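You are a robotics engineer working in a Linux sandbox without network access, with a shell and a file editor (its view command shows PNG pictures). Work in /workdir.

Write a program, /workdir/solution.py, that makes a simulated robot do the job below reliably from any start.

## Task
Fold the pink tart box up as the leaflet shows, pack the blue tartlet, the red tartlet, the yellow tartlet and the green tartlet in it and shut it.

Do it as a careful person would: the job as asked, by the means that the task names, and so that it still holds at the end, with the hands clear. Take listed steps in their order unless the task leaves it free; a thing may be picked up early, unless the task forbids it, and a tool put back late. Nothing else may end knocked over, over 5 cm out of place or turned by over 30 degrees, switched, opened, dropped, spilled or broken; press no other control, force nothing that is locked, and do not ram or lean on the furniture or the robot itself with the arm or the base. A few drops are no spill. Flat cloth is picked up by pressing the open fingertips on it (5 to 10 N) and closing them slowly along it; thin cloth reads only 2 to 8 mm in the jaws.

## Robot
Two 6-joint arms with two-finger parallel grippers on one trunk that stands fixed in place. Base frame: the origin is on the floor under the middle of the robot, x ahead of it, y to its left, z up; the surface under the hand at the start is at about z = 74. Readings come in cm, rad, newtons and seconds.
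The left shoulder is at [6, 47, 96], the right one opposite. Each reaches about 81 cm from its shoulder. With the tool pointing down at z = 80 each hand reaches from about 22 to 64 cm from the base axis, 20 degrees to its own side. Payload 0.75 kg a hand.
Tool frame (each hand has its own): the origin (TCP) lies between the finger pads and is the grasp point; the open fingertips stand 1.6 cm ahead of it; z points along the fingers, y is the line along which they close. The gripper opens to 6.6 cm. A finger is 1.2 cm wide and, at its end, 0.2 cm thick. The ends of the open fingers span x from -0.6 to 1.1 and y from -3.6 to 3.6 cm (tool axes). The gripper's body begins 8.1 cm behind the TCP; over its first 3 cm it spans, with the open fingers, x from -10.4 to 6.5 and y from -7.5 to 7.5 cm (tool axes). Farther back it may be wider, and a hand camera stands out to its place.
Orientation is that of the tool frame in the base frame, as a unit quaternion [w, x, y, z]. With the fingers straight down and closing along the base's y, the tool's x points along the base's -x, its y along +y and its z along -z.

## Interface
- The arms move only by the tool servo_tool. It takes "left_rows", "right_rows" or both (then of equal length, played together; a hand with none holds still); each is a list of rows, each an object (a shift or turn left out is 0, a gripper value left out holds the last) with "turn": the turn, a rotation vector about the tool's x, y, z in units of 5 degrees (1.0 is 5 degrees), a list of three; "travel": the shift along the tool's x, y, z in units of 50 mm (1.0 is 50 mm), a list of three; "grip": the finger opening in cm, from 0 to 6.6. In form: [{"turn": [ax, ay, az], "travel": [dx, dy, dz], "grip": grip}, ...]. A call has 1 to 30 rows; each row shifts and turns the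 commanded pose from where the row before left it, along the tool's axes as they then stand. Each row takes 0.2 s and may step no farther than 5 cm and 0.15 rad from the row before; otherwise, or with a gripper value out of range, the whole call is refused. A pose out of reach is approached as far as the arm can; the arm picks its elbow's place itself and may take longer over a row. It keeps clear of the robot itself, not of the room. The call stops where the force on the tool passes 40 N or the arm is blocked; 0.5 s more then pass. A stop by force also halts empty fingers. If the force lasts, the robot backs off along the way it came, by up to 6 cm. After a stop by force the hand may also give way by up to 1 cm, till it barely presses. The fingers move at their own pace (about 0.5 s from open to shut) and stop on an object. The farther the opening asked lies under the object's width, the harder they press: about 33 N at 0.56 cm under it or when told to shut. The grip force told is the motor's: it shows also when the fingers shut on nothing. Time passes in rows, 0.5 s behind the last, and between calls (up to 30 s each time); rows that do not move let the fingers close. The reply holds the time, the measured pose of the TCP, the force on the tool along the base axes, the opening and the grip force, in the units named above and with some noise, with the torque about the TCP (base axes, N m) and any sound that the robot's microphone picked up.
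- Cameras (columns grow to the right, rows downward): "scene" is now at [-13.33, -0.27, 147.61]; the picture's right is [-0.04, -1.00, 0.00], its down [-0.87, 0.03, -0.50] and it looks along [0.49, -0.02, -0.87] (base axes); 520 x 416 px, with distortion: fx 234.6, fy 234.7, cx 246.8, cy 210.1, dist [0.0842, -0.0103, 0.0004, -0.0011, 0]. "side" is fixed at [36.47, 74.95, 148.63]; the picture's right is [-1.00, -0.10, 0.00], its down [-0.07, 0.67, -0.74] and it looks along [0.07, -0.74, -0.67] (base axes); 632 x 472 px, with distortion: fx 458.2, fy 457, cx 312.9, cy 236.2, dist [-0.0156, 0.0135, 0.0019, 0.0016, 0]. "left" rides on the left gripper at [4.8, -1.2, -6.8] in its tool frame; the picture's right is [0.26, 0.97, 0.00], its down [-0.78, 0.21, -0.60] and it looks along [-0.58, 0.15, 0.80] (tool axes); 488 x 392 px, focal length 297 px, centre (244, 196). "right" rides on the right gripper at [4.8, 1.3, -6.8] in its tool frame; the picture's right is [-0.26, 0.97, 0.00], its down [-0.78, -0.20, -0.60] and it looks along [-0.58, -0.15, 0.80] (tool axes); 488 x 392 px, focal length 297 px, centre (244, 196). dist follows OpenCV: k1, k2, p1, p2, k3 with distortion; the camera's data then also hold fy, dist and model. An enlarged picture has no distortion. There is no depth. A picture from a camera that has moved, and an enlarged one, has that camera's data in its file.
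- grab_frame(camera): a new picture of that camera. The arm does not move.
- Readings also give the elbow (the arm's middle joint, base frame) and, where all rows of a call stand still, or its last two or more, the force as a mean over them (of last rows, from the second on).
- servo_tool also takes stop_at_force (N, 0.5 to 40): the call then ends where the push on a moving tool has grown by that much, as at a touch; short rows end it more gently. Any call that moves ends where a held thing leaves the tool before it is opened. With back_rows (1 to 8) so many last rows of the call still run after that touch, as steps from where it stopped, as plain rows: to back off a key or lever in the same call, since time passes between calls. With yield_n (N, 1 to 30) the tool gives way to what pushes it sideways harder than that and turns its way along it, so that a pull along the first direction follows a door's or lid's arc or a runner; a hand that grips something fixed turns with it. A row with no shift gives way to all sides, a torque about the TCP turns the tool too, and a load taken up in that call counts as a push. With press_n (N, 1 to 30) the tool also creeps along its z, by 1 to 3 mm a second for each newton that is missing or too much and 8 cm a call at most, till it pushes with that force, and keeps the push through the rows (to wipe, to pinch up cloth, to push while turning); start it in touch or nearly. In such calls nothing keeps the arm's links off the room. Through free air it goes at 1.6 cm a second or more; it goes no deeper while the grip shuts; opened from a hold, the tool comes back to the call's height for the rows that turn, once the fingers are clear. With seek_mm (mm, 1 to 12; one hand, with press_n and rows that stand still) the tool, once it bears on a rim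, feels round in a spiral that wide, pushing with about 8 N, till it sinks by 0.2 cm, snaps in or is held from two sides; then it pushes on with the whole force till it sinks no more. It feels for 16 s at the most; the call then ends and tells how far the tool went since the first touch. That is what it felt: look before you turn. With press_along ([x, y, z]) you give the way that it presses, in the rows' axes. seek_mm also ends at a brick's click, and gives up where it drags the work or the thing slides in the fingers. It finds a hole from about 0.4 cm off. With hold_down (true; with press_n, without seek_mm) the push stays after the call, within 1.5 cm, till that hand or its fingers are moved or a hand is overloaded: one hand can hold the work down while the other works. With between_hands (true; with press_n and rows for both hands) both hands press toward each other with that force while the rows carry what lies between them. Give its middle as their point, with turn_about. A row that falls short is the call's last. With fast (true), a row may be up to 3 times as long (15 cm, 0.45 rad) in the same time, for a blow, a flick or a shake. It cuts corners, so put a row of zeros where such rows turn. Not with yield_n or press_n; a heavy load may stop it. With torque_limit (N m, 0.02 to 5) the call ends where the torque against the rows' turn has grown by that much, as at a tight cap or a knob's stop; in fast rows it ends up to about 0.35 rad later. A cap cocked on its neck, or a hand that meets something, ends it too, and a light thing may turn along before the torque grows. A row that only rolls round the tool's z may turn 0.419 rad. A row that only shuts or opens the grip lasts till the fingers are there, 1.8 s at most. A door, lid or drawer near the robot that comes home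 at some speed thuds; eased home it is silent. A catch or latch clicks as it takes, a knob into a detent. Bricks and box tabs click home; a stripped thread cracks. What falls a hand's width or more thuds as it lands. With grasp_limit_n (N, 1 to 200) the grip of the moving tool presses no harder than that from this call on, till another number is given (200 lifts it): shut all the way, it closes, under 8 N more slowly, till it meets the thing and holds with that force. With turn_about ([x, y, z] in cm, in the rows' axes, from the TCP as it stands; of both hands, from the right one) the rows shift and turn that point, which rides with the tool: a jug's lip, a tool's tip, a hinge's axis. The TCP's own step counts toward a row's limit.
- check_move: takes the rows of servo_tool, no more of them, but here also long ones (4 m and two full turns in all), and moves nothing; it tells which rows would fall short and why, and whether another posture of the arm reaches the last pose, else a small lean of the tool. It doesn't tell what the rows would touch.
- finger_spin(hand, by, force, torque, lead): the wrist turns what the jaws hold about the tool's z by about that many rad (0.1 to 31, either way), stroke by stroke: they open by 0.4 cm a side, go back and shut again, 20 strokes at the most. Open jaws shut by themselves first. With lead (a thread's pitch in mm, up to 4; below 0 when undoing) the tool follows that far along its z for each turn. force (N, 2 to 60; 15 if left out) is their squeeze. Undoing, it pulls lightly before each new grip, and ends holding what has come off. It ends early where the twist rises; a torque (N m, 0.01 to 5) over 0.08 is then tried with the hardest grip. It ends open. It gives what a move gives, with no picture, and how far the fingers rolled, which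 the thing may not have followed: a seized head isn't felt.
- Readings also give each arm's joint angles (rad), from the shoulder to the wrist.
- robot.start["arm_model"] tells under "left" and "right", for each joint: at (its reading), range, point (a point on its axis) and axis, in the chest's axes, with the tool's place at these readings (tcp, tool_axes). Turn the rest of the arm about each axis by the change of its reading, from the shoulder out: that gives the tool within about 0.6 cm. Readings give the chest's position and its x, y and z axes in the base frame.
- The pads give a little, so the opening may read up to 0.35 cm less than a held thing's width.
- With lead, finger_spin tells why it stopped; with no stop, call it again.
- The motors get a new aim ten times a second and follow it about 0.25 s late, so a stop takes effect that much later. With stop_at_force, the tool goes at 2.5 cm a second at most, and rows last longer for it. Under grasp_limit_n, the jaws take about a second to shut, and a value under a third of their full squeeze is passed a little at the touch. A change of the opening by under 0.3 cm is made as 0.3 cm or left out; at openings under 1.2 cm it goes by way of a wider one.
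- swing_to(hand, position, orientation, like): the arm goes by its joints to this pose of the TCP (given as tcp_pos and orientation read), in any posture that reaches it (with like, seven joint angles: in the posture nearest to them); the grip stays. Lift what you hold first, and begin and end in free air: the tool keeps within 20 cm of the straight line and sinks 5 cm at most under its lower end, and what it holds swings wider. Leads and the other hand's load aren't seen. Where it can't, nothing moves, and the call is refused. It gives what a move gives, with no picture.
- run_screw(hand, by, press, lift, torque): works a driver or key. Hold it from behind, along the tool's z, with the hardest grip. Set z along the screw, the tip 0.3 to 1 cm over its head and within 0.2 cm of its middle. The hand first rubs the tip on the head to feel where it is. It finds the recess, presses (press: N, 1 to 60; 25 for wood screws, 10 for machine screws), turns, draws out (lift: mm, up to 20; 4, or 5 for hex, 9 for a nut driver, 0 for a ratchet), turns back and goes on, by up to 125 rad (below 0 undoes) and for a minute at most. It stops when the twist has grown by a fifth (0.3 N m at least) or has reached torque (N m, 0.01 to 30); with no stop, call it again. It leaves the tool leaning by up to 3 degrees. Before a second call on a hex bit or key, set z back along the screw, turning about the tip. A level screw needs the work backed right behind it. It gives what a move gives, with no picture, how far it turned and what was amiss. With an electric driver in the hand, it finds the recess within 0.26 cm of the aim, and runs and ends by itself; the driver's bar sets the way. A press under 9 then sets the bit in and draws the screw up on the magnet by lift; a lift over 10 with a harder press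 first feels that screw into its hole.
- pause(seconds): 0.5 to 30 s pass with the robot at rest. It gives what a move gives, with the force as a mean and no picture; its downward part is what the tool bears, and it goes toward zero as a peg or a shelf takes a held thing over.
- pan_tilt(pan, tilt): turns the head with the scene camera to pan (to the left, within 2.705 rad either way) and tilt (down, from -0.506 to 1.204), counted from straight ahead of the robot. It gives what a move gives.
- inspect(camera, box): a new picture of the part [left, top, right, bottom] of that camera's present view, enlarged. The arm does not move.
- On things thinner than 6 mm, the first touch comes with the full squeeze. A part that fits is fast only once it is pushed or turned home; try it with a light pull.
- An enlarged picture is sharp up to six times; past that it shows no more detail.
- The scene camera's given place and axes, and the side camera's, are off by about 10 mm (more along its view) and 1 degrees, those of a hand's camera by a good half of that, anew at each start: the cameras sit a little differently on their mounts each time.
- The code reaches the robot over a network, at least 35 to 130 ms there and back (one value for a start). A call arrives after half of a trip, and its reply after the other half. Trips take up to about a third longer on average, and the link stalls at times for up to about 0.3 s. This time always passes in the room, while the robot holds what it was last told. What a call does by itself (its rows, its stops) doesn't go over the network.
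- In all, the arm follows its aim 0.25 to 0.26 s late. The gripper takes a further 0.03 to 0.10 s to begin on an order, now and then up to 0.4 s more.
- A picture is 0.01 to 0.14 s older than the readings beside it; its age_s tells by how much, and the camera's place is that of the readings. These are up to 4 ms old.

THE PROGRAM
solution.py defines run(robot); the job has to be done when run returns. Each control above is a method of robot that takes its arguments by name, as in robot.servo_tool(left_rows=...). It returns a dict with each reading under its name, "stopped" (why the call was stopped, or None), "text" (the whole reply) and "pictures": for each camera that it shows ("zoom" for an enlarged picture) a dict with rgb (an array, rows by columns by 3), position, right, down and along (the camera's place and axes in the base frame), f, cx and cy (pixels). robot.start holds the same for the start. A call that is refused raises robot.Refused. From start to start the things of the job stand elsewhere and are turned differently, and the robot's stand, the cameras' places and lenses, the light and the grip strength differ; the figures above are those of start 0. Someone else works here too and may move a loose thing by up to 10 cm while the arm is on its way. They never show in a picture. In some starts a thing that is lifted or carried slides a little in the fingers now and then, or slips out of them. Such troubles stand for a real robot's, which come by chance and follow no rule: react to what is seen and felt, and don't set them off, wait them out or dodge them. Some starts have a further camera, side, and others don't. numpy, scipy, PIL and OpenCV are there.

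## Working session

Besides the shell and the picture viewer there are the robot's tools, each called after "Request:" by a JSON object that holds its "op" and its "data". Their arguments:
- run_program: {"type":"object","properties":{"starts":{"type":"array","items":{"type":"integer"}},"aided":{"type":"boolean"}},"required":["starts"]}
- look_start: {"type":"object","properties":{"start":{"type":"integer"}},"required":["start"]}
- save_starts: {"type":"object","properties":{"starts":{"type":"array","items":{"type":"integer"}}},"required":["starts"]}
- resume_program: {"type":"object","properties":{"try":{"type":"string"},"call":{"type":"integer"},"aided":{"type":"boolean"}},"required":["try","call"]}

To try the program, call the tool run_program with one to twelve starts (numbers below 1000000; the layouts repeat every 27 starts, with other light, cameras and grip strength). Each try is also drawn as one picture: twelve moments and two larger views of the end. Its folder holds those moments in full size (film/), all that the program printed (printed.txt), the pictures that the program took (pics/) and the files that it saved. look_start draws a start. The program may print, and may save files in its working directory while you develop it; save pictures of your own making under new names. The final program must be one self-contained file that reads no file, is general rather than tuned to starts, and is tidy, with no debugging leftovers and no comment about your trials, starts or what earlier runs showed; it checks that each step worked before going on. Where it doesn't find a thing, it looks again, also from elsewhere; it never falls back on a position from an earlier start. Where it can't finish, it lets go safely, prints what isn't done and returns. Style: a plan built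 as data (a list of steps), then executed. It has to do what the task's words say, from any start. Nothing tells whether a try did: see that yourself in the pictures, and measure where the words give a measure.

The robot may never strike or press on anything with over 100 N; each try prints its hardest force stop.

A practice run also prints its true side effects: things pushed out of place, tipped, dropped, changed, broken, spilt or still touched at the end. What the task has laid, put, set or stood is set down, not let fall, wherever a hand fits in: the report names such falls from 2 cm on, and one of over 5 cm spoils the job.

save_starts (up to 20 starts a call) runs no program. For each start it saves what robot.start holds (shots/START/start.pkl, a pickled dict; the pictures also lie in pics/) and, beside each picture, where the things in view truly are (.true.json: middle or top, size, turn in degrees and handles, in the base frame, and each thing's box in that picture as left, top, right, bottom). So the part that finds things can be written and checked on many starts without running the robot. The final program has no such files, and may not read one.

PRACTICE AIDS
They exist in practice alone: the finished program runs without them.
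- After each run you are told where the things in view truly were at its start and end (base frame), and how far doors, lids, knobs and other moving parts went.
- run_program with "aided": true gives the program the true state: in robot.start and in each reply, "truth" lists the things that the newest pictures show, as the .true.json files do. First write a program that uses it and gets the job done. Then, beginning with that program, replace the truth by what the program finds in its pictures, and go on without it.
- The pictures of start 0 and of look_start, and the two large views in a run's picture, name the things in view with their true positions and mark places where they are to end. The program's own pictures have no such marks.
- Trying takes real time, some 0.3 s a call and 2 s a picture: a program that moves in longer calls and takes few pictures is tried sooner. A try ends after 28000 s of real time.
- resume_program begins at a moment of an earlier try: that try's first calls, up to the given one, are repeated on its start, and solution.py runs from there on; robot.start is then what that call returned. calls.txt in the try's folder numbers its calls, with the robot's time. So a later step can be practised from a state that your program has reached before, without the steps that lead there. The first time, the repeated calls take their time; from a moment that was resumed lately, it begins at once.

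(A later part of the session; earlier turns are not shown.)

```bash
cd /workdir && sed -n 1,60p solution.py; grep -n "PLAN" solution.py; tail -90 solution.py
```

```text
"""Folds the pink tart box up, packs four tartlets in it and shuts it. Lengths are in cm, forces in N."""

import re
from collections import namedtuple
from contextlib import suppress
from functools import partial
from itertools import product

import cv2
import numpy as np
from numpy.lib.stride_tricks import sliding_window_view
from scipy.ndimage import gaussian_filter1d, map_coordinates
from scipy.optimize import least_squares
from scipy.spatial import cKDTree
from scipy.spatial.distance import cdist
from scipy.spatial.transform import Rotation

SIDE = {"left": 1.0, "right": -1.0}
X, Y, UP = np.eye(3)
TABLE = 74.0


def unit(v):
    v = np.asarray(v, float)
    return v / np.linalg.norm(v)


def rot(v):
    return cv2.Rodrigues(np.asarray(v, float))[0]


def rotvec(R):
    return Rotation.from_matrix(R).as_rotvec()


def frame(R=np.eye(3), p=(0, 0, 0)):
    T = np.eye(4)
    T[:3, :3], T[:3, 3] = R, p
    return T


def inv(T):
    return frame(T[:3, :3].T, -T[:3, :3].T @ T[:3, 3])


def apply(T, pts):
    return np.asarray(pts, float) @ T[:3, :3].T + T[:3, 3]


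def wrap(a):
    return (a + np.pi) % (2 * np.pi) - np.pi


def rx(a):
    c, s = np.cos(a), np.sin(a)
    return np.array([[1, 0, 0], [0, c, -s], [0, s, c]])


def ry(a):
    c, s = np.cos(a), np.sin(a)
1949:PLAN = [
1996:    for i, step in enumerate(PLAN):
2000:            print(f"Could not {step.name}: {trouble}. Not done: " + "; ".join(later.name for later in PLAN[i:]) + ".")
def lies_at(bench, spot):
    bench.look()
    return np.all(np.less(bench.astray(spot), (2, 4)))


def is_clear(bench):
    return not in_the_way(bench)


def is_locked(bench):
    if bench.locked:
        bench.expect({"front wall": 90, "wall top": 86, "inner wall": 94})
    bench.look(*[] if bench.locked else [("front wall", "inner wall"), ("wall top",)])
    return bench.locked


def lies_open(bench):
    return all([stands(bench, {"back wall": (-5, 8), "lid": (-5, 12)}), stands(bench, {"flap": (42, 75)})])


def is_shut(bench):
    return stands(bench, {"back wall": (82, 98), "lid": (88, 100)}) and stands(bench, {"flap": (45, 135)})


FAR = Spot(-4.0, 0.8, 16.5, (-14, 14), 33.0)
NEAR = Spot(-4.0, 0, 11.5, (-14, 14), 38.4)
FAR_WING = Spot(-2.0, 0, 15.5, (17, 28), 33.0)
NEAR_WING = Spot(-2.0, 0, 11.5, (-14, 14), 38.4)
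SPOTS = {"far": FAR, "near": NEAR}
WING_SPOTS = {"far": FAR_WING, "near": NEAR_WING}

ON_BASE = {"front": Hold("back", [(0, 36, -90)], (0, 5.5)), "back": Hold("front", [(0, -20, -90)], (0, -1.5))}
IN_TRAY = {"front": Hold("back", [(0, 22, 90)], (0, 2)), "back": Hold("front", [(0, -20, -90)], (0, -0.5))}
ON_LID = Hold("front", [(-30, -20, 45), (-30, -25, 45), (-35, -20, 45), (-20, -25, 45), (-25, -32, 45)], (-2.5, 15.5))

Step = namedtuple("Step", "name action check hold spot", defaults=(None, None, None))
PLAN = [
    Step("find the blank", find_box),
    Step("calibrate the arms", calibrate),
    Step("set tartlets out of the way", clear_table, is_clear),
    Step("lay the blank square", partial(Bench.drag, spot=FAR), partial(lies_at, spot=FAR)),
    Step("calibrate the arms at the work place", calibrate),
    *[Step(f"fold up the {way} side",
           partial(crease, name=f"{way} side", role="front", stances=leaning(-1), places=(-3.5, -5, -2), rest=90.5, force=4.0),
           partial(stands, ranges={f"{way} side": (82, 104)}), ON_BASE["front"], SPOTS[way]) for way in WAYS],
    *[Step(f"turn in the {way} {end} ear", partial(tuck, way=way, end=end, rest=89),
           partial(stands, ranges={f"{way} {end} ear": (80, 105)}), ON_BASE[end], SPOTS[way]) for end in ENDS for way in WAYS],
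    Step("fold up the front wall", raise_front,
         partial(stands, ranges={"front wall": (35, 95), "inner wall": (-20, 120)}), IN_TRAY["front"], NEAR),
    Step("roll the inner wall over and lock its tabs", lock_front, is_locked, IN_TRAY["front"], NEAR),
    *[Step(f"crease the {way} wing",
           partial(crease, name=f"{way} wing", role="back", stances=leaning(1), places=(23.5, 25, 22), rest=95.5, force=3.0),
           partial(stands, ranges={f"{way} wing": (88, 112)}), ON_LID, WING_SPOTS[way]) for way in WAYS],
    Step("fold up the back wall and crease the flap", partial(raise_back, rest=57), lies_open, IN_TRAY["back"], NEAR_WING),
    *[Step(f"pack the {colour} tartlet", partial(pack, colour=colour, spot=NEAR_WING), partial(is_packed, colour=colour))
      for colour in GLAZE],
    Step("shut the lid", shut_lid, is_shut),
]
ATTEMPTS = 5


def carry_out(bench, step):
    """Tries a step till its check is passed. Gives None then, and else what went wrong last."""
    trouble = None
    for attempt in range(ATTEMPTS):
        bench.attempt = attempt
        try:
            if trouble and step.check and step.check(bench):
                return None
            if step.hold:
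                bench.hold(step.hold, step.spot, 2.5 if trouble else 5.0)
            step.action(bench)
            if step.check is None or step.check(bench):
                return None
            trouble = "it did not come out as it should"
        except (Failed, ValueError, IndexError, cv2.error, bench.rig.robot.Refused) as failure:
            trouble = str(failure)
            bench.let_go()
    return trouble


def run(robot):
    bench = Bench(robot)
    for i, step in enumerate(PLAN):
        trouble = carry_out(bench, step)
        if trouble:
            bench.let_go()
            print(f"Could not {step.name}: {trouble}. Not done: " + "; ".join(later.name for later in PLAN[i:]) + ".")
            return
    print("The box is folded, packed and shut.")
```

View /workdir/runs/073_start1046/film.png

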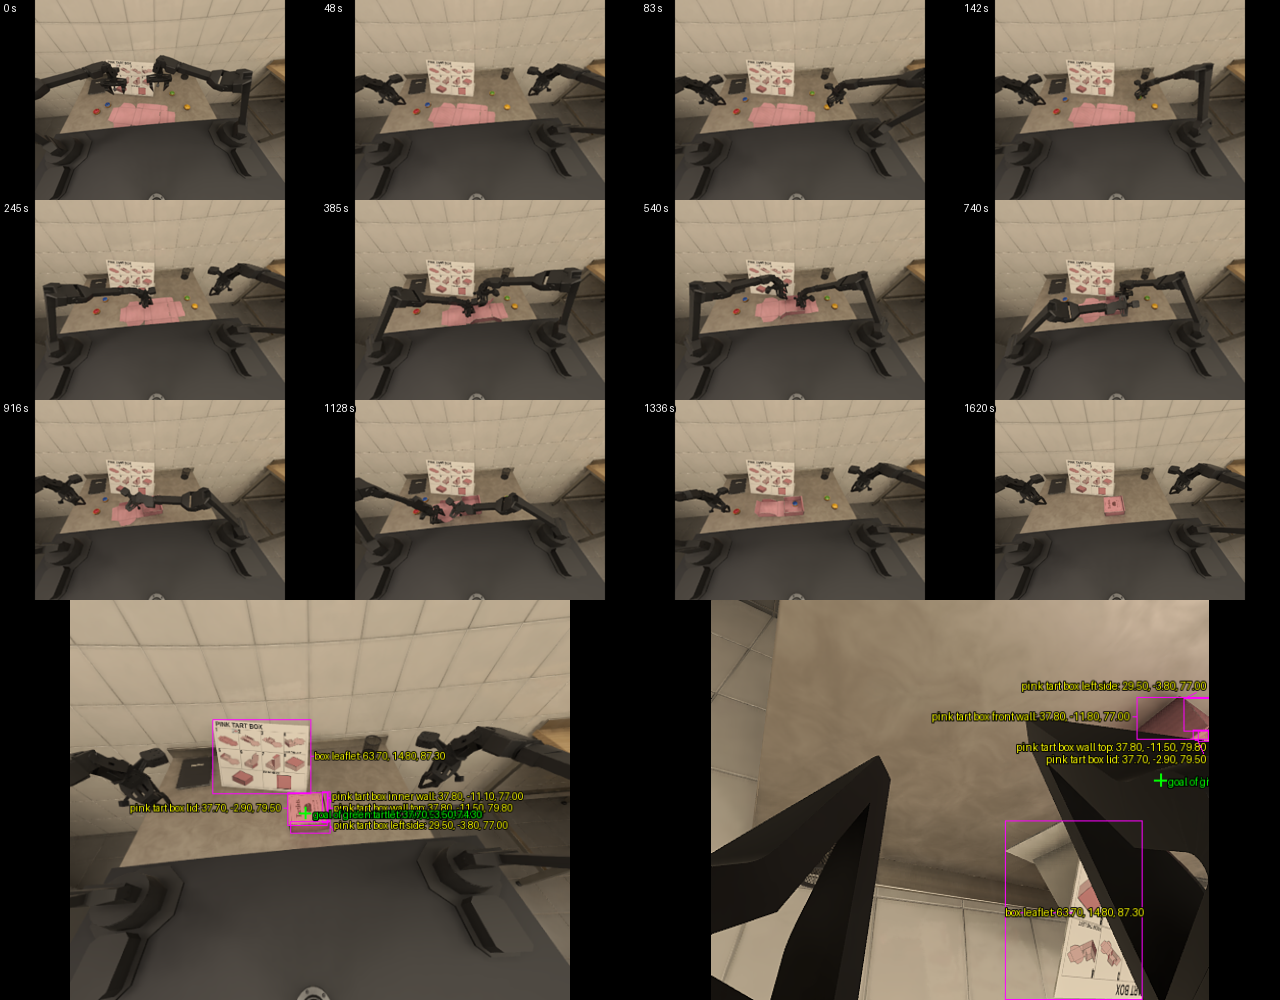

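```bash
cd /workdir && for r in runs/073_start10*; do echo $r $(wc -l < $r/calls.txt) $(tail -1 $r/calls.txt) "|" $(cat $r/printed.txt); done; ls runs/073_start1046/film
```

```text
runs/073_start1046 740 740 1619.7 s inspect | The box is folded, packed and shut.
runs/073_start1047 642 642 1390.7 s inspect | The box is folded, packed and shut.
runs/073_start1048 558 558 1188.7 s inspect | The box is folded, packed and shut.
runs/073_start1049 615 615 1339.8 s inspect | The box is folded, packed and shut.
runs/073_start1050 566 566 1253.5 s inspect | The box is folded, packed and shut.
runs/073_start1051 574 574 1272.5 s inspect | The box is folded, packed and shut.
runs/073_start1052 595 595 1323.3 s inspect | The box is folded, packed and shut.
runs/073_start1053 597 597 1266.8 s inspect | The box is folded, packed and shut.
runs/073_start1054 585 585 1324.7 s inspect | The box is folded, packed and shut.
runs/073_start1055 592 592 1262.0 s inspect | The box is folded, packed and shut.
runs/073_start1056 583 583 1324.0 s inspect | The box is folded, packed and shut.
runs/073_start1057 559 559 1229.7 s inspect | The box is folded, packed and shut.
00_0s.png
01_48s.png
02_83s.png
03_142s.png
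04_245s.png
05_385s.png
06_540s.png
07_740s.png
08_916s.png
09_1128s.png
10_1336s.png
11_1620s.png
```

Request:
{"op": "run_program", "data": {"starts": [1058,1059,1060,1061,1062,1063,1064,1065,1066,1067,1068,1069]}}

```text
start 1058: the program ran to its end; ended at 1173 s after 542 calls; force stops 0; side effects: none; picture: runs/074_start1058/film.png
truly, at the start (base frame, cm): pink tart box middle [46.9, 3.8, 74.1], turned 170.0 degrees; blue tartlet middle [35.7, 35.1, 75.4], turned 0.0 degrees; pink tart box inside top [46.9, 3.6, 74.3], turned 170.0 degrees; red tartlet middle [44.4, 37.8, 75.4], turned 57.0 degrees; yellow tartlet middle [40.8, -37.3, 75.4], turned -173.0 degrees; green tartlet middle [68.9, -30.0, 75.4], turned -154.0 degrees; pink tart box right lid wing middle [33.4, -16.0, 74.1], turned to 0.0 degrees (shut 90.0, open 0.0); pink tart box right back ear middle [34.2, -4.9, 74.1], turned to 0.0 degrees (shut 90.0, open 0.0); pink tart box lid middle [43.2, -17.4, 74.1], turned to 0.0 degrees (shut 90.0, open 0.0); pink tart box back wall middle [45.0, -7.0, 74.1], turned to -0.0 degrees (shut 90.0, open 0.0); pink tart box lid flap middle [41.4, -27.3, 74.1], turned to 0.0 degrees (shut 90.0, open 0.0); pink tart box right side middle [36.1, 5.7, 74.1], turned to -0.0 degrees (shut 90.0, open 0.0); pink tart box right front ear middle [38.0, 16.3, 74.1], turned to -0.0 degrees (shut 90.0, open 0.0); pink tart box left lid wing middle [52.9, -19.4, 74.1], turned to 0.0 degrees (shut 90.0, open 0.0); pink tart box left back ear middle [55.9, -8.7, 74.1], turned to 0.0 degrees (shut 90.0, open 0.0); pink tart box front wall middle [48.9, 14.7, 74.1], turned to -0.0 degrees (shut 90.0, open 0.0)
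truly, at the end (base frame, cm): pink tart box middle [38.7, 3.7, 74.1], turned 176.0 degrees; blue tartlet middle [41.4, -0.6, 75.7], turned -53.0 degrees; pink tart box inside top [38.7, 3.5, 74.3], turned 176.0 degrees; red tartlet middle [34.9, -0.5, 75.7], turned 105.0 degrees; yellow tartlet middle [41.9, 5.2, 75.7], turned -174.0 degrees; green tartlet middle [35.5, 5.8, 75.7], turned -39.0 degrees; pink tart box wall top middle [39.2, 11.5, 79.8], turned to 93.2 degrees (shut 90.0, open 0.0); pink tart box right front ear middle [34.0, 11.9, 77.0], turned to 89.6 degrees (shut 90.0, open 0.0); pink tart box front wall middle [39.3, 11.9, 77.0], turned to 89.5 degrees (shut 90.0, open 0.0); pink tart box inner wall middle [39.2, 11.2, 77.0], turned to 86.1 degrees (shut 90.0, open 0.0); pink tart box lid flap middle [39.2, 10.7, 77.1], turned to 86.2 degrees (shut 90.0, open 0.0); pink tart box left front ear middle [44.4, 11.2, 77.0], turned to 89.6 degrees (shut 90.0, open 0.0); pink tart box right side middle [30.6, 4.3, 77.0], turned to 90.2 degrees (shut 90.0, open 0.0); pink tart box back wall middle [38.1, -4.5, 77.0], turned to 87.9 degrees (shut 90.0, open 0.0); pink tart box right lid wing middle [30.9, 3.8, 77.4], turned to 88.5 degrees (shut 90.0, open 0.0); pink tart box right back ear middle [33.0, -3.7, 77.0], turned to 89.9 degrees (shut 90.0, open 0.0)
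truly, parts that move: pink tart box right lid wing turns from 90 (shut) to 0 (open) degrees: 0 at the start, 0 to 164.9 on the way, 88.5 at the end; pink tart box right back ear turns from 90 (shut) to 0 (open) degrees: 0 at the start, -61.8 to 154.8 on the way, 89.9 at the end; pink tart box lid turns from 90 (shut) to 0 (open) degrees: 0 at the start, -0.4 to 93.6 on the way, 93.6 at the end; pink tart box back wall turns from 90 (shut) to 0 (open) degrees: -0 at the start, -0.8 to 90.5 on the way, 87.9 at the end; pink tart box lid flap turns from 90 (shut) to 0 (open) degrees: 0 at the start, -32.3 to 125.2 on the way, 86.2 at the end; pink tart box right side turns from 90 (shut) to 0 (open) degrees: -0 at the start, -0 to 155.9 on the way, 90.2 at the end; pink tart box right front ear turns from 90 (shut) to 0 (open) degrees: -0 at the start, -61.8 to 156 on the way, 89.6 at the end; pink tart box left lid wing turns from 90 (shut) to 0 (open) degrees: 0 at the start, 0 to 166.5 on the way, 97.8 at the end
The box is folded, packed and shut.

start 1059: the program ran to its end; ended at 1261 s after 601 calls; force stops 0; side effects: none; picture: runs/074_start1059/film.png
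truly, at the start (base frame, cm): pink tart box middle [41.7, 8.2, 74.1], turned 31.0 degrees; blue tartlet middle [44.3, 40.6, 75.4], turned 88.0 degrees; pink tart box inside top [41.6, 8.3, 74.3], turned 31.0 degrees; red tartlet middle [46.7, 50.9, 75.4], turned 143.0 degrees; yellow tartlet middle [49.5, -25.4, 75.4], turned -178.0 degrees; green tartlet middle [57.3, -12.8, 75.4], turned 0.0 degrees; pink tart box right lid wing middle [39.1, 32.0, 74.1], turned to 0.0 degrees (shut 90.0, open 0.0); pink tart box right back ear middle [45.7, 23.1, 74.1], turned to 0.0 degrees (shut 90.0, open 0.0); pink tart box lid middle [30.7, 26.7, 74.1], turned to -0.0 degrees (shut 90.0, open 0.0); pink tart box back wall middle [36.1, 17.7, 74.1], turned to -0.0 degrees (shut 90.0, open 0.0); pink tart box left side middle [32.2, 2.6, 74.1], turned to -0.0 degrees (shut 90.0, open 0.0); pink tart box lid flap middle [25.6, 35.3, 74.1], turned to 0.0 degrees (shut 90.0, open 0.0); pink tart box left front ear middle [37.8, -6.7, 74.1], turned to -0.0 degrees (shut 90.0, open 0.0); pink tart box left back ear middle [26.8, 11.8, 74.1], turned to 0.0 degrees (shut 90.0, open 0.0); pink tart box left lid wing middle [22.0, 21.9, 74.1], turned to 0.0 degrees (shut 90.0, open 0.0); pink tart box right side middle [51.2, 13.8, 74.1], turned to -0.0 degrees (shut 90.0, open 0.0)
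truly, at the end (base frame, cm): pink tart box middle [39.8, -2.1, 74.1], turned 0.0 degrees; blue tartlet middle [43.3, -3.2, 75.7], turned 4.0 degrees; pink tart box inside top [39.8, -1.9, 74.3], turned 0.0 degrees; red tartlet middle [37.0, -4.0, 75.7], turned 105.0 degrees; yellow tartlet middle [36.8, 2.1, 75.7], turned -77.0 degrees; green tartlet middle [43.1, 2.6, 75.7], turned 69.0 degrees; pink tart box wall top middle [39.8, -10.0, 79.8], turned to 92.2 degrees (shut 90.0, open 0.0); pink tart box left front ear middle [34.6, -10.0, 77.0], turned to 89.6 degrees (shut 90.0, open 0.0); pink tart box front wall middle [39.8, -10.3, 77.0], turned to 89.5 degrees (shut 90.0, open 0.0); pink tart box inner wall middle [39.8, -9.6, 77.0], turned to 87.0 degrees (shut 90.0, open 0.0); pink tart box lid flap middle [39.8, -9.1, 76.8], turned to 85.3 degrees (shut 90.0, open 0.0); pink tart box right front ear middle [45.0, -10.0, 77.0], turned to 89.6 degrees (shut 90.0, open 0.0); pink tart box left back ear middle [34.6, 5.7, 77.0], turned to 89.5 degrees (shut 90.0, open 0.0); pink tart box back wall middle [39.8, 6.1, 77.0], turned to 87.9 degrees (shut 90.0, open 0.0); pink tart box right back ear middle [45.0, 5.7, 77.0], turned to 89.5 degrees (shut 90.0, open 0.0)
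truly, parts that move: pink tart box right lid wing turns from 90 (shut) to 0 (open) degrees: 0 at the start, 0 to 167.2 on the way, 97.8 at the end; pink tart box right back ear turns from 90 (shut) to 0 (open) degrees: 0 at the start, -52.8 to 154.4 on the way, 89.5 at the end; pink tart box lid turns from 90 (shut) to 0 (open) degrees: -0 at the start, -0.4 to 94.5 on the way, 94.5 at the end; pink tart box back wall turns from 90 (shut) to 0 (open) degrees: -0 at the start, -0.2 to 90.5 on the way, 87.9 at the end; pink tart box left side turns from 90 (shut) to 0 (open) degrees: -0 at the start, -0 to 152.4 on the way, 90.1 at the end; pink tart box lid flap turns from 90 (shut) to 0 (open) degrees: 0 at the start, -34.9 to 119.9 on the way, 85.3 at the end; pink tart box left front ear turns from 90 (shut) to 0 (open) degrees: -0 at the start, -50.1 to 156.7 on the way, 89.6 at the end; pink tart box left back ear turns from 90 (shut) to 0 (open) degrees: 0 at the start, -50.1 to 152.1 on the way, 89.5 at the end
The box is folded, packed and shut.

start 1060: the program ran to its end; ended at 1186 s after 562 calls; force stops 0; side effects: none; picture: runs/074_start1060/film.png
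truly, at the start (base frame, cm): pink tart box middle [32.3, -4.8, 74.1], turned 168.0 degrees; blue tartlet middle [28.4, 22.9, 75.4], turned -155.0 degrees; pink tart box inside top [32.2, -5.0, 74.3], turned 168.0 degrees; red tartlet middle [56.6, 16.4, 75.4], turned 98.0 degrees; yellow tartlet middle [52.8, -35.3, 75.4], turned -115.0 degrees; green tartlet middle [28.9, -51.6, 75.4], turned -130.0 degrees; pink tart box front wall middle [34.5, 6.0, 74.1], turned to -0.0 degrees (shut 90.0, open 0.0); pink tart box left lid wing middle [37.5, -28.2, 74.1], turned to 0.0 degrees (shut 90.0, open 0.0); pink tart box right front ear middle [23.7, 8.0, 74.1], turned to -0.0 degrees (shut 90.0, open 0.0); pink tart box left back ear middle [40.8, -17.6, 74.1], turned to 0.0 degrees (shut 90.0, open 0.0); pink tart box wall top middle [35.2, 9.1, 74.1], turned to -0.0 degrees (shut 90.0, open 0.0); pink tart box right side middle [21.5, -2.5, 74.1], turned to -0.0 degrees (shut 90.0, open 0.0); pink tart box back wall middle [30.0, -15.6, 74.1], turned to -0.0 degrees (shut 90.0, open 0.0); pink tart box lid middle [27.9, -25.9, 74.1], turned to 0.0 degrees (shut 90.0, open 0.0); pink tart box inner wall middle [35.8, 12.2, 74.1], turned to -0.0 degrees (shut 90.0, open 0.0); pink tart box left front ear middle [45.2, 3.5, 74.1], turned to -0.0 degrees (shut 90.0, open 0.0)
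truly, at the end (base frame, cm): pink tart box middle [39.9, 3.1, 74.1], turned 177.0 degrees; blue tartlet middle [36.5, -0.8, 75.7], turned 85.0 degrees; pink tart box inside top [39.9, 2.9, 74.3], turned 177.0 degrees; red tartlet middle [64.1, 9.8, 75.4], turned 102.0 degrees; yellow tartlet middle [52.8, -35.3, 75.4], turned -115.0 degrees; green tartlet middle [28.9, -51.6, 75.4], turned -130.0 degrees; pink tart box lid flap middle [38.3, -27.0, 78.1], turned to 58.5 degrees (shut 90.0, open 0.0); pink tart box right lid wing middle [31.3, -18.1, 77.3], turned to 95.7 degrees (shut 90.0, open 0.0); pink tart box lid middle [38.7, -18.4, 75.1], turned to 4.9 degrees (shut 90.0, open 0.0); pink tart box left lid wing middle [46.1, -18.9, 77.3], turned to 98.8 degrees (shut 90.0, open 0.0); pink tart box wall top middle [40.3, 10.9, 79.9], turned to 84.8 degrees (shut 90.0, open 0.0); pink tart box right front ear middle [35.1, 11.2, 77.0], turned to 89.6 degrees (shut 90.0, open 0.0); pink tart box front wall middle [40.3, 11.2, 77.0], turned to 89.5 degrees (shut 90.0, open 0.0); pink tart box inner wall middle [40.3, 10.5, 77.1], turned to 94.4 degrees (shut 90.0, open 0.0); pink tart box left front ear middle [45.5, 10.6, 77.0], turned to 89.6 degrees (shut 90.0, open 0.0); pink tart box back wall middle [39.3, -7.9, 74.2], turned to 1.4 degrees (shut 90.0, open 0.0)
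truly, parts that move: pink tart box front wall turns from 90 (shut) to 0 (open) degrees: -0 at the start, -0.2 to 90.5 on the way, 89.5 at the end; pink tart box left lid wing turns from 90 (shut) to 0 (open) degrees: 0 at the start, 0 to 167.1 on the way, 98.8 at the end; pink tart box right front ear turns from 90 (shut) to 0 (open) degrees: -0 at the start, -65.6 to 155.8 on the way, 89.6 at the end; pink tart box left back ear turns from 90 (shut) to 0 (open) degrees: 0 at the start, -69.6 to 154.2 on the way, 90.9 at the end; pink tart box wall top turns from 90 (shut) to 0 (open) degrees: -0 at the start, -2.5 to 85.5 on the way, 84.8 at the end; pink tart box right side turns from 90 (shut) to 0 (open) degrees: -0 at the start, -0 to 157.1 on the way, 90.4 at the end; pink tart box back wall turns from 90 (shut) to 0 (open) degrees: -0 at the start, -0.2 to 90.5 on the way, 1.4 at the end; pink tart box lid turns from 90 (shut) to 0 (open) degrees: 0 at the start, -0.4 to 4.9 on the way, 4.9 at the end
Could not pack the red tartlet: the left arm does not reach [64. 10. 76.]. Not done: pack the red tartlet; pack the yellow tartlet; pack the green tartlet; shut the lid.

start 1061: the program ran to its end; ended at 1204 s after 555 calls; force stops 0; side effects: none; picture: runs/074_start1061/film.png
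truly, at the start (base frame, cm): pink tart box middle [36.1, 2.2, 74.1], turned 4.0 degrees; blue tartlet middle [64.8, 24.8, 75.4], turned 25.0 degrees; pink tart box inside top [36.1, 2.4, 74.3], turned 4.0 degrees; red tartlet middle [42.9, 42.2, 75.4], turned 10.0 degrees; yellow tartlet middle [35.4, -35.4, 75.4], turned 98.0 degrees; green tartlet middle [59.4, -38.3, 75.4], turned -27.0 degrees; pink tart box back wall middle [35.4, 13.3, 74.1], turned to -0.0 degrees (shut 90.0, open 0.0); pink tart box left back ear middle [24.4, 12.2, 74.1], turned to 0.0 degrees (shut 90.0, open 0.0); pink tart box lid middle [34.6, 23.7, 74.1], turned to 0.0 degrees (shut 90.0, open 0.0); pink tart box right back ear middle [46.3, 13.7, 74.1], turned to 0.0 degrees (shut 90.0, open 0.0); pink tart box left lid wing middle [24.7, 23.4, 74.1], turned to 0.0 degrees (shut 90.0, open 0.0); pink tart box left side middle [25.1, 1.5, 74.1], turned to -0.0 degrees (shut 90.0, open 0.0); pink tart box right lid wing middle [44.5, 24.7, 74.1], turned to 0.0 degrees (shut 90.0, open 0.0); pink tart box right side middle [47.1, 3.0, 74.1], turned to -0.0 degrees (shut 90.0, open 0.0); pink tart box lid flap middle [34.0, 33.7, 74.1], turned to 0.0 degrees (shut 90.0, open 0.0); pink tart box left front ear middle [25.9, -9.2, 74.1], turned to -0.0 degrees (shut 90.0, open 0.0)
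truly, at the end (base frame, cm): pink tart box middle [40.3, -4.2, 74.1], turned 2.0 degrees; blue tartlet middle [43.5, -5.8, 75.7], turned -10.0 degrees; pink tart box inside top [40.3, -4.0, 74.3], turned 2.0 degrees; red tartlet middle [36.9, -6.2, 75.7], turned -33.0 degrees; yellow tartlet middle [43.2, 0.4, 75.7], turned 98.0 degrees; green tartlet middle [36.3, 0.3, 75.7], turned 102.0 degrees; pink tart box wall top middle [40.6, -12.0, 79.8], turned to 92.9 degrees (shut 90.0, open 0.0); pink tart box left front ear middle [35.4, -12.2, 77.0], turned to 89.6 degrees (shut 90.0, open 0.0); pink tart box front wall middle [40.6, -12.3, 77.0], turned to 89.5 degrees (shut 90.0, open 0.0); pink tart box inner wall middle [40.6, -11.6, 77.0], turned to 86.4 degrees (shut 90.0, open 0.0); pink tart box lid flap middle [40.6, -11.2, 77.2], turned to 86.7 degrees (shut 90.0, open 0.0); pink tart box right front ear middle [45.8, -11.8, 77.0], turned to 89.6 degrees (shut 90.0, open 0.0); pink tart box left side middle [32.2, -4.5, 77.0], turned to 90.4 degrees (shut 90.0, open 0.0); pink tart box left lid wing middle [32.5, -4.1, 77.5], turned to 88.7 degrees (shut 90.0, open 0.0); pink tart box lid middle [40.3, -3.5, 79.7], turned to 93.1 degrees (shut 90.0, open 0.0); pink tart box back wall middle [40.0, 4.1, 77.0], turned to 87.9 degrees (shut 90.0, open 0.0)
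truly, parts that move: pink tart box back wall turns from 90 (shut) to 0 (open) degrees: -0 at the start, -0.9 to 90.5 on the way, 87.9 at the end; pink tart box left back ear turns from 90 (shut) to 0 (open) degrees: 0 at the start, -53.7 to 156.9 on the way, 90 at the end; pink tart box lid turns from 90 (shut) to 0 (open) degrees: 0 at the start, -0.4 to 93.1 on the way, 93.1 at the end; pink tart box right back ear turns from 90 (shut) to 0 (open) degrees: 0 at the start, -65.2 to 156.4 on the way, 89.5 at the end; pink tart box left lid wing turns from 90 (shut) to 0 (open) degrees: 0 at the start, 0 to 161.9 on the way, 88.7 at the end; pink tart box left side turns from 90 (shut) to 0 (open) degrees: -0 at the start, -0 to 153.5 on the way, 90.4 at the end; pink tart box right lid wing turns from 90 (shut) to 0 (open) degrees: 0 at the start, 0 to 166.4 on the way, 98.4 at the end; pink tart box right side turns from 90 (shut) to 0 (open) degrees: -0 at the start, -0 to 157.2 on the way, 90.2 at the end
The box is folded, packed and shut.

start 1062: the program ran to its end; ended at 1233 s after 556 calls; force stops 0; side effects: none; picture: runs/074_start1062/film.png
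truly, at the start (base frame, cm): pink tart box middle [44.7, -7.7, 74.1], turned 4.0 degrees; blue tartlet middle [33.7, 43.1, 75.4], turned 113.0 degrees; pink tart box inside top [44.7, -7.5, 74.3], turned 4.0 degrees; red tartlet middle [47.9, 47.8, 75.4], turned -178.0 degrees; yellow tartlet middle [51.0, -36.3, 75.4], turned 58.0 degrees; green tartlet middle [31.5, -30.8, 75.4], turned -36.0 degrees; pink tart box left front ear middle [34.6, -19.3, 74.1], turned to -0.0 degrees (shut 90.0, open 0.0); pink tart box front wall middle [45.6, -18.7, 74.1], turned to -0.0 degrees (shut 90.0, open 0.0); pink tart box wall top middle [45.9, -21.9, 74.1], turned to -0.0 degrees (shut 90.0, open 0.0); pink tart box left side middle [33.8, -8.6, 74.1], turned to -0.0 degrees (shut 90.0, open 0.0); pink tart box inner wall middle [46.1, -25.0, 74.1], turned to -0.0 degrees (shut 90.0, open 0.0); pink tart box left lid wing middle [33.2, 13.3, 74.1], turned to 0.0 degrees (shut 90.0, open 0.0); pink tart box left back ear middle [32.9, 2.2, 74.1], turned to 0.0 degrees (shut 90.0, open 0.0); pink tart box lid middle [43.1, 13.8, 74.1], turned to 0.0 degrees (shut 90.0, open 0.0); pink tart box back wall middle [43.9, 3.3, 74.1], turned to -0.0 degrees (shut 90.0, open 0.0); pink tart box right front ear middle [56.6, -17.6, 74.1], turned to -0.0 degrees (shut 90.0, open 0.0)
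truly, at the end (base frame, cm): pink tart box middle [39.5, -2.2, 74.1], turned -1.0 degrees; blue tartlet middle [36.8, -4.2, 75.7], turned 43.0 degrees; pink tart box inside top [39.5, -2.0, 74.3], turned -1.0 degrees; red tartlet middle [43.0, -4.1, 75.7], turned -20.0 degrees; yellow tartlet middle [36.5, 2.0, 75.7], turned 172.0 degrees; green tartlet middle [42.7, 2.1, 75.7], turned -65.0 degrees; pink tart box wall top middle [39.4, -10.0, 79.8], turned to 93.0 degrees (shut 90.0, open 0.0); pink tart box left front ear middle [34.2, -10.0, 77.0], turned to 89.6 degrees (shut 90.0, open 0.0); pink tart box front wall middle [39.4, -10.4, 77.0], turned to 89.5 degrees (shut 90.0, open 0.0); pink tart box inner wall middle [39.4, -9.7, 77.0], turned to 86.3 degrees (shut 90.0, open 0.0); pink tart box lid flap middle [39.4, -9.2, 76.8], turned to 85.4 degrees (shut 90.0, open 0.0); pink tart box right front ear middle [44.6, -10.1, 77.0], turned to 89.6 degrees (shut 90.0, open 0.0); pink tart box left back ear middle [34.5, 5.7, 77.0], turned to 89.5 degrees (shut 90.0, open 0.0); pink tart box back wall middle [39.7, 6.1, 77.0], turned to 87.9 degrees (shut 90.0, open 0.0); pink tart box right back ear middle [44.9, 5.6, 77.0], turned to 89.5 degrees (shut 90.0, open 0.0)
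truly, parts that move: pink tart box left front ear turns from 90 (shut) to 0 (open) degrees: -0 at the start, -54.2 to 154.8 on the way, 89.6 at the end; pink tart box front wall turns from 90 (shut) to 0 (open) degrees: -0 at the start, -0.2 to 90.6 on the way, 89.5 at the end; pink tart box wall top turns from 90 (shut) to 0 (open) degrees: -0 at the start, -2.4 to 94.1 on the way, 93 at the end; pink tart box left side turns from 90 (shut) to 0 (open) degrees: -0 at the start, -0 to 153.6 on the way, 90.2 at the end; pink tart box inner wall turns from 90 (shut) to 0 (open) degrees: -0 at the start, -0.1 to 137.5 on the way, 86.3 at the end; pink tart box left lid wing turns from 90 (shut) to 0 (open) degrees: 0 at the start, 0 to 162.2 on the way, 88.5 at the end; pink tart box left back ear turns from 90 (shut) to 0 (open) degrees: 0 at the start, -54.2 to 154.1 on the way, 89.5 at the end; pink tart box lid turns from 90 (shut) to 0 (open) degrees: 0 at the start, -0.3 to 94.4 on the way, 94.4 at the end
The box is folded, packed and shut.

start 1063: the program ran to its end; ended at 1246 s after 572 calls; force stops 0; side effects: none; picture: runs/074_start1063/film.png
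truly, at the start (base frame, cm): pink tart box middle [39.4, 11.0, 74.1], turned -11.0 degrees; blue tartlet middle [32.3, 45.8, 75.4], turned -71.0 degrees; pink tart box inside top [39.4, 11.2, 74.3], turned -11.0 degrees; red tartlet middle [53.0, 52.4, 75.4], turned -57.0 degrees; yellow tartlet middle [26.9, -28.7, 75.4], turned 35.0 degrees; green tartlet middle [39.1, -21.6, 75.4], turned 26.0 degrees; pink tart box left lid wing middle [33.8, 34.3, 74.1], turned to 0.0 degrees (shut 90.0, open 0.0); pink tart box left back ear middle [30.6, 23.6, 74.1], turned to 0.0 degrees (shut 90.0, open 0.0); pink tart box lid middle [43.5, 32.1, 74.1], turned to 0.0 degrees (shut 90.0, open 0.0); pink tart box back wall middle [41.5, 21.8, 74.1], turned to -0.0 degrees (shut 90.0, open 0.0); pink tart box inner wall middle [36.1, -6.1, 74.1], turned to -0.0 degrees (shut 90.0, open 0.0); pink tart box left front ear middle [26.6, 2.5, 74.1], turned to -0.0 degrees (shut 90.0, open 0.0); pink tart box wall top middle [36.7, -3.0, 74.1], turned to -0.0 degrees (shut 90.0, open 0.0); pink tart box lid flap middle [45.4, 42.0, 74.1], turned to 0.0 degrees (shut 90.0, open 0.0); pink tart box left side middle [28.6, 13.1, 74.1], turned to -0.0 degrees (shut 90.0, open 0.0); pink tart box front wall middle [37.3, 0.2, 74.1], turned to -0.0 degrees (shut 90.0, open 0.0)
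truly, at the end (base frame, cm): pink tart box middle [39.4, -2.2, 74.1], turned -1.0 degrees; blue tartlet middle [36.2, -3.5, 75.7], turned -157.0 degrees; pink tart box inside top [39.4, -2.0, 74.3], turned -1.0 degrees; red tartlet middle [42.7, -4.0, 75.7], turned 94.0 degrees; yellow tartlet middle [42.9, 2.0, 75.7], turned -13.0 degrees; pink tart box wall top middle [39.2, -10.0, 79.8], turned to 91.0 degrees (shut 90.0, open 0.0); pink tart box left front ear middle [33.9, -9.9, 77.0], turned to 89.6 degrees (shut 90.0, open 0.0); pink tart box front wall middle [39.2, -10.3, 77.0], turned to 89.5 degrees (shut 90.0, open 0.0); pink tart box inner wall middle [39.2, -9.6, 77.0], turned to 88.3 degrees (shut 90.0, open 0.0); pink tart box lid flap middle [39.2, -9.2, 77.2], turned to 87.0 degrees (shut 90.0, open 0.0); pink tart box right front ear middle [44.4, -10.1, 77.0], turned to 89.6 degrees (shut 90.0, open 0.0); pink tart box left back ear middle [34.3, 5.8, 77.0], turned to 90.2 degrees (shut 90.0, open 0.0); pink tart box back wall middle [39.6, 6.1, 77.0], turned to 87.9 degrees (shut 90.0, open 0.0); pink tart box right back ear middle [44.8, 5.5, 77.0], turned to 90.0 degrees (shut 90.0, open 0.0)
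truly, parts that move: pink tart box left lid wing turns from 90 (shut) to 0 (open) degrees: 0 at the start, 0 to 158.9 on the way, 88.2 at the end; pink tart box left back ear turns from 90 (shut) to 0 (open) degrees: 0 at the start, -52.5 to 155.3 on the way, 90.2 at the end; pink tart box lid turns from 90 (shut) to 0 (open) degrees: 0 at the start, -0.4 to 92.9 on the way, 92.9 at the end; pink tart box back wall turns from 90 (shut) to 0 (open) degrees: -0 at the start, -0.4 to 90.5 on the way, 87.9 at the end; pink tart box inner wall turns from 90 (shut) to 0 (open) degrees: -0 at the start, -0.1 to 134.1 on the way, 88.3 at the end; pink tart box left front ear turns from 90 (shut) to 0 (open) degrees: -0 at the start, -52.6 to 158.5 on the way, 89.6 at the end; pink tart box wall top turns from 90 (shut) to 0 (open) degrees: -0 at the start, -0.1 to 92.6 on the way, 91 at the end; pink tart box lid flap turns from 90 (shut) to 0 (open) degrees: 0 at the start, -32.6 to 124.7 on the way, 87 at the end
The box is folded, packed and shut.

start 1064: the program ran to its end; ended at 1208 s after 561 calls; force stops 0; side effects: none; picture: runs/074_start1064/film.png
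truly, at the start (base frame, cm): pink tart box middle [47.2, 17.1, 74.1], turned 161.0 degrees; blue tartlet middle [29.3, 31.7, 75.4], turned -124.0 degrees; pink tart box inside top [47.2, 17.0, 74.3], turned 161.0 degrees; red tartlet middle [44.9, 44.8, 75.4], turned -9.0 degrees; yellow tartlet middle [58.2, -16.6, 75.4], turned 174.0 degrees; green tartlet middle [51.4, -36.4, 75.4], turned 173.0 degrees; pink tart box right front ear middle [40.3, 30.9, 74.1], turned to -0.0 degrees (shut 90.0, open 0.0); pink tart box right side middle [36.8, 20.7, 74.1], turned to -0.0 degrees (shut 90.0, open 0.0); pink tart box right lid wing middle [30.8, -0.3, 74.1], turned to 0.0 degrees (shut 90.0, open 0.0); pink tart box lid flap middle [37.0, -12.7, 74.1], turned to 0.0 degrees (shut 90.0, open 0.0); pink tart box front wall middle [50.8, 27.6, 74.1], turned to -0.0 degrees (shut 90.0, open 0.0); pink tart box lid middle [40.3, -3.2, 74.1], turned to 0.0 degrees (shut 90.0, open 0.0); pink tart box wall top middle [51.9, 30.6, 74.1], turned to -0.0 degrees (shut 90.0, open 0.0); pink tart box right back ear middle [33.3, 10.5, 74.1], turned to 0.0 degrees (shut 90.0, open 0.0); pink tart box inner wall middle [52.9, 33.6, 74.1], turned to -0.0 degrees (shut 90.0, open 0.0); pink tart box back wall middle [43.7, 6.7, 74.1], turned to -0.0 degrees (shut 90.0, open 0.0)
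truly, at the end (base frame, cm): pink tart box middle [40.0, 3.9, 74.1], turned 180.0 degrees; blue tartlet middle [43.1, -0.1, 75.7], turned 156.0 degrees; pink tart box inside top [40.0, 3.7, 74.3], turned 180.0 degrees; red tartlet middle [36.7, -0.3, 75.7], turned 35.0 degrees; yellow tartlet middle [43.1, 5.8, 75.7], turned 159.0 degrees; green tartlet middle [36.6, 5.6, 75.7], turned -90.0 degrees; pink tart box wall top middle [40.0, 11.7, 79.8], turned to 93.4 degrees (shut 90.0, open 0.0); pink tart box right front ear middle [34.8, 11.7, 77.0], turned to 89.6 degrees (shut 90.0, open 0.0); pink tart box front wall middle [40.0, 12.1, 77.0], turned to 89.5 degrees (shut 90.0, open 0.0); pink tart box inner wall middle [40.0, 11.3, 77.0], turned to 85.9 degrees (shut 90.0, open 0.0); pink tart box lid flap middle [40.0, 10.9, 76.8], turned to 85.3 degrees (shut 90.0, open 0.0); pink tart box left front ear middle [45.2, 11.7, 77.0], turned to 89.6 degrees (shut 90.0, open 0.0); pink tart box right side middle [31.8, 3.9, 77.0], turned to 89.8 degrees (shut 90.0, open 0.0); pink tart box lid middle [40.0, 3.2, 79.5], turned to 94.5 degrees (shut 90.0, open 0.0); pink tart box right lid wing middle [32.2, 3.5, 77.3], turned to 89.5 degrees (shut 90.0, open 0.0); pink tart box right back ear middle [34.7, -3.9, 77.0], turned to 89.7 degrees (shut 90.0, open 0.0)
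truly, parts that move: pink tart box right front ear turns from 90 (shut) to 0 (open) degrees: -0 at the start, -59.4 to 156.4 on the way, 89.6 at the end; pink tart box right side turns from 90 (shut) to 0 (open) degrees: -0 at the start, -0 to 155.2 on the way, 89.8 at the end; pink tart box right lid wing turns from 90 (shut) to 0 (open) degrees: 0 at the start, 0 to 165.9 on the way, 89.5 at the end; pink tart box lid flap turns from 90 (shut) to 0 (open) degrees: 0 at the start, -34.5 to 128.5 on the way, 85.3 at the end; pink tart box front wall turns from 90 (shut) to 0 (open) degrees: -0 at the start, -0.2 to 90.5 on the way, 89.5 at the end; pink tart box lid turns from 90 (shut) to 0 (open) degrees: 0 at the start, -0.4 to 94.5 on the way, 94.5 at the end; pink tart box wall top turns from 90 (shut) to 0 (open) degrees: -0 at the start, -2.1 to 94.7 on the way, 93.4 at the end; pink tart box right back ear turns from 90 (shut) to 0 (open) degrees: 0 at the start, -59.4 to 156.1 on the way, 89.7 at the end
The box is folded, packed and shut.

start 1065: the program ran to its end; ended at 1298 s after 580 calls; force stops 1, the hardest at 40 N; side effects: none; picture: runs/074_start1065/film.png
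truly, at the start (base frame, cm): pink tart box middle [38.2, -4.5, 74.1], turned -29.0 degrees; blue tartlet middle [52.0, 34.9, 75.4], turned 134.0 degrees; pink tart box inside top [38.2, -4.3, 74.3], turned -29.0 degrees; red tartlet middle [39.0, 41.4, 75.4], turned 83.0 degrees; yellow tartlet middle [47.5, -36.9, 75.4], turned 42.0 degrees; green tartlet middle [37.8, -32.9, 75.4], turned 172.0 degrees; pink tart box left lid wing middle [40.2, 19.5, 74.1], turned to 0.0 degrees (shut 90.0, open 0.0); pink tart box left back ear middle [33.8, 10.3, 74.1], turned to 0.0 degrees (shut 90.0, open 0.0); pink tart box lid middle [48.7, 14.3, 74.1], turned to 0.0 degrees (shut 90.0, open 0.0); pink tart box back wall middle [43.5, 5.2, 74.1], turned to -0.0 degrees (shut 90.0, open 0.0); pink tart box front wall middle [32.8, -14.1, 74.1], turned to -0.0 degrees (shut 90.0, open 0.0); pink tart box wall top middle [31.2, -16.9, 74.1], turned to -0.0 degrees (shut 90.0, open 0.0); pink tart box inner wall middle [29.7, -19.6, 74.1], turned to -0.0 degrees (shut 90.0, open 0.0); pink tart box lid flap middle [53.5, 23.1, 74.1], turned to 0.0 degrees (shut 90.0, open 0.0); pink tart box left front ear middle [23.3, -8.5, 74.1], turned to -0.0 degrees (shut 90.0, open 0.0); pink tart box right front ear middle [42.5, -19.2, 74.1], turned to -0.0 degrees (shut 90.0, open 0.0)
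truly, at the end (base frame, cm): pink tart box middle [39.9, -2.1, 74.1], turned 2.0 degrees; blue tartlet middle [36.6, -4.2, 75.7], turned 128.0 degrees; pink tart box inside top [39.9, -1.9, 74.3], turned 2.0 degrees; red tartlet middle [43.0, -3.6, 75.7], turned -1.0 degrees; yellow tartlet middle [36.7, 1.7, 75.7], turned 157.0 degrees; green tartlet middle [42.8, 2.5, 75.7], turned 163.0 degrees; pink tart box wall top middle [40.2, -9.9, 79.8], turned to 92.6 degrees (shut 90.0, open 0.0); pink tart box left front ear middle [35.0, -10.1, 77.0], turned to 89.6 degrees (shut 90.0, open 0.0); pink tart box front wall middle [40.2, -10.3, 77.0], turned to 89.5 degrees (shut 90.0, open 0.0); pink tart box inner wall middle [40.2, -9.6, 77.0], turned to 86.6 degrees (shut 90.0, open 0.0); pink tart box lid flap middle [40.2, -9.1, 77.1], turned to 86.5 degrees (shut 90.0, open 0.0); pink tart box right front ear middle [45.4, -9.7, 77.0], turned to 89.6 degrees (shut 90.0, open 0.0); pink tart box left back ear middle [34.4, 5.5, 77.0], turned to 89.9 degrees (shut 90.0, open 0.0); pink tart box back wall middle [39.6, 6.2, 77.0], turned to 87.9 degrees (shut 90.0, open 0.0); pink tart box right back ear middle [44.9, 5.9, 77.0], turned to 89.5 degrees (shut 90.0, open 0.0); pink tart box left side middle [31.8, -2.4, 77.0], turned to 89.8 degrees (shut 90.0, open 0.0)
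truly, parts that move: pink tart box left lid wing turns from 90 (shut) to 0 (open) degrees: 0 at the start, 0 to 167.2 on the way, 88.3 at the end; pink tart box left back ear turns from 90 (shut) to 0 (open) degrees: 0 at the start, -60.7 to 153.3 on the way, 89.9 at the end; pink tart box lid turns from 90 (shut) to 0 (open) degrees: 0 at the start, -0.4 to 93.3 on the way, 93.3 at the end; pink tart box back wall turns from 90 (shut) to 0 (open) degrees: -0 at the start, -0.3 to 90.5 on the way, 87.9 at the end; pink tart box front wall turns from 90 (shut) to 0 (open) degrees: -0 at the start, -0.2 to 90.5 on the way, 89.5 at the end; pink tart box wall top turns from 90 (shut) to 0 (open) degrees: -0 at the start, -0.8 to 94.2 on the way, 92.6 at the end; pink tart box inner wall turns from 90 (shut) to 0 (open) degrees: -0 at the start, -0 to 135.8 on the way, 86.6 at the end; pink tart box lid flap turns from 90 (shut) to 0 (open) degrees: 0 at the start, -39.3 to 122.9 on the way, 86.5 at the end
The box is folded, packed and shut.

start 1066: the program ran to its end; ended at 1171 s after 553 calls; force stops 0; side effects: none; picture: runs/074_start1066/film.png
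truly, at the start (base frame, cm): pink tart box middle [46.7, 6.4, 74.1], turned 16.0 degrees; blue tartlet middle [60.2, 31.0, 75.4], turned -148.0 degrees; pink tart box inside top [46.6, 6.6, 74.3], turned 16.0 degrees; red tartlet middle [58.4, 42.4, 75.4], turned -92.0 degrees; yellow tartlet middle [46.5, -28.2, 75.4], turned 152.0 degrees; green tartlet middle [59.5, -26.5, 75.4], turned -55.0 degrees; pink tart box lid middle [40.7, 27.1, 74.1], turned to 0.0 degrees (shut 90.0, open 0.0); pink tart box back wall middle [43.6, 17.0, 74.1], turned to -0.0 degrees (shut 90.0, open 0.0); pink tart box left lid wing middle [31.1, 24.6, 74.1], turned to 0.0 degrees (shut 90.0, open 0.0); pink tart box left back ear middle [33.1, 13.7, 74.1], turned to 0.0 degrees (shut 90.0, open 0.0); pink tart box right lid wing middle [50.1, 30.2, 74.1], turned to 0.0 degrees (shut 90.0, open 0.0); pink tart box right back ear middle [54.2, 19.8, 74.1], turned to 0.0 degrees (shut 90.0, open 0.0); pink tart box lid flap middle [37.8, 36.7, 74.1], turned to 0.0 degrees (shut 90.0, open 0.0); pink tart box left side middle [36.1, 3.3, 74.1], turned to -0.0 degrees (shut 90.0, open 0.0); pink tart box right side middle [57.3, 9.5, 74.1], turned to -0.0 degrees (shut 90.0, open 0.0); pink tart box left front ear middle [39.2, -7.0, 74.1], turned to -0.0 degrees (shut 90.0, open 0.0)
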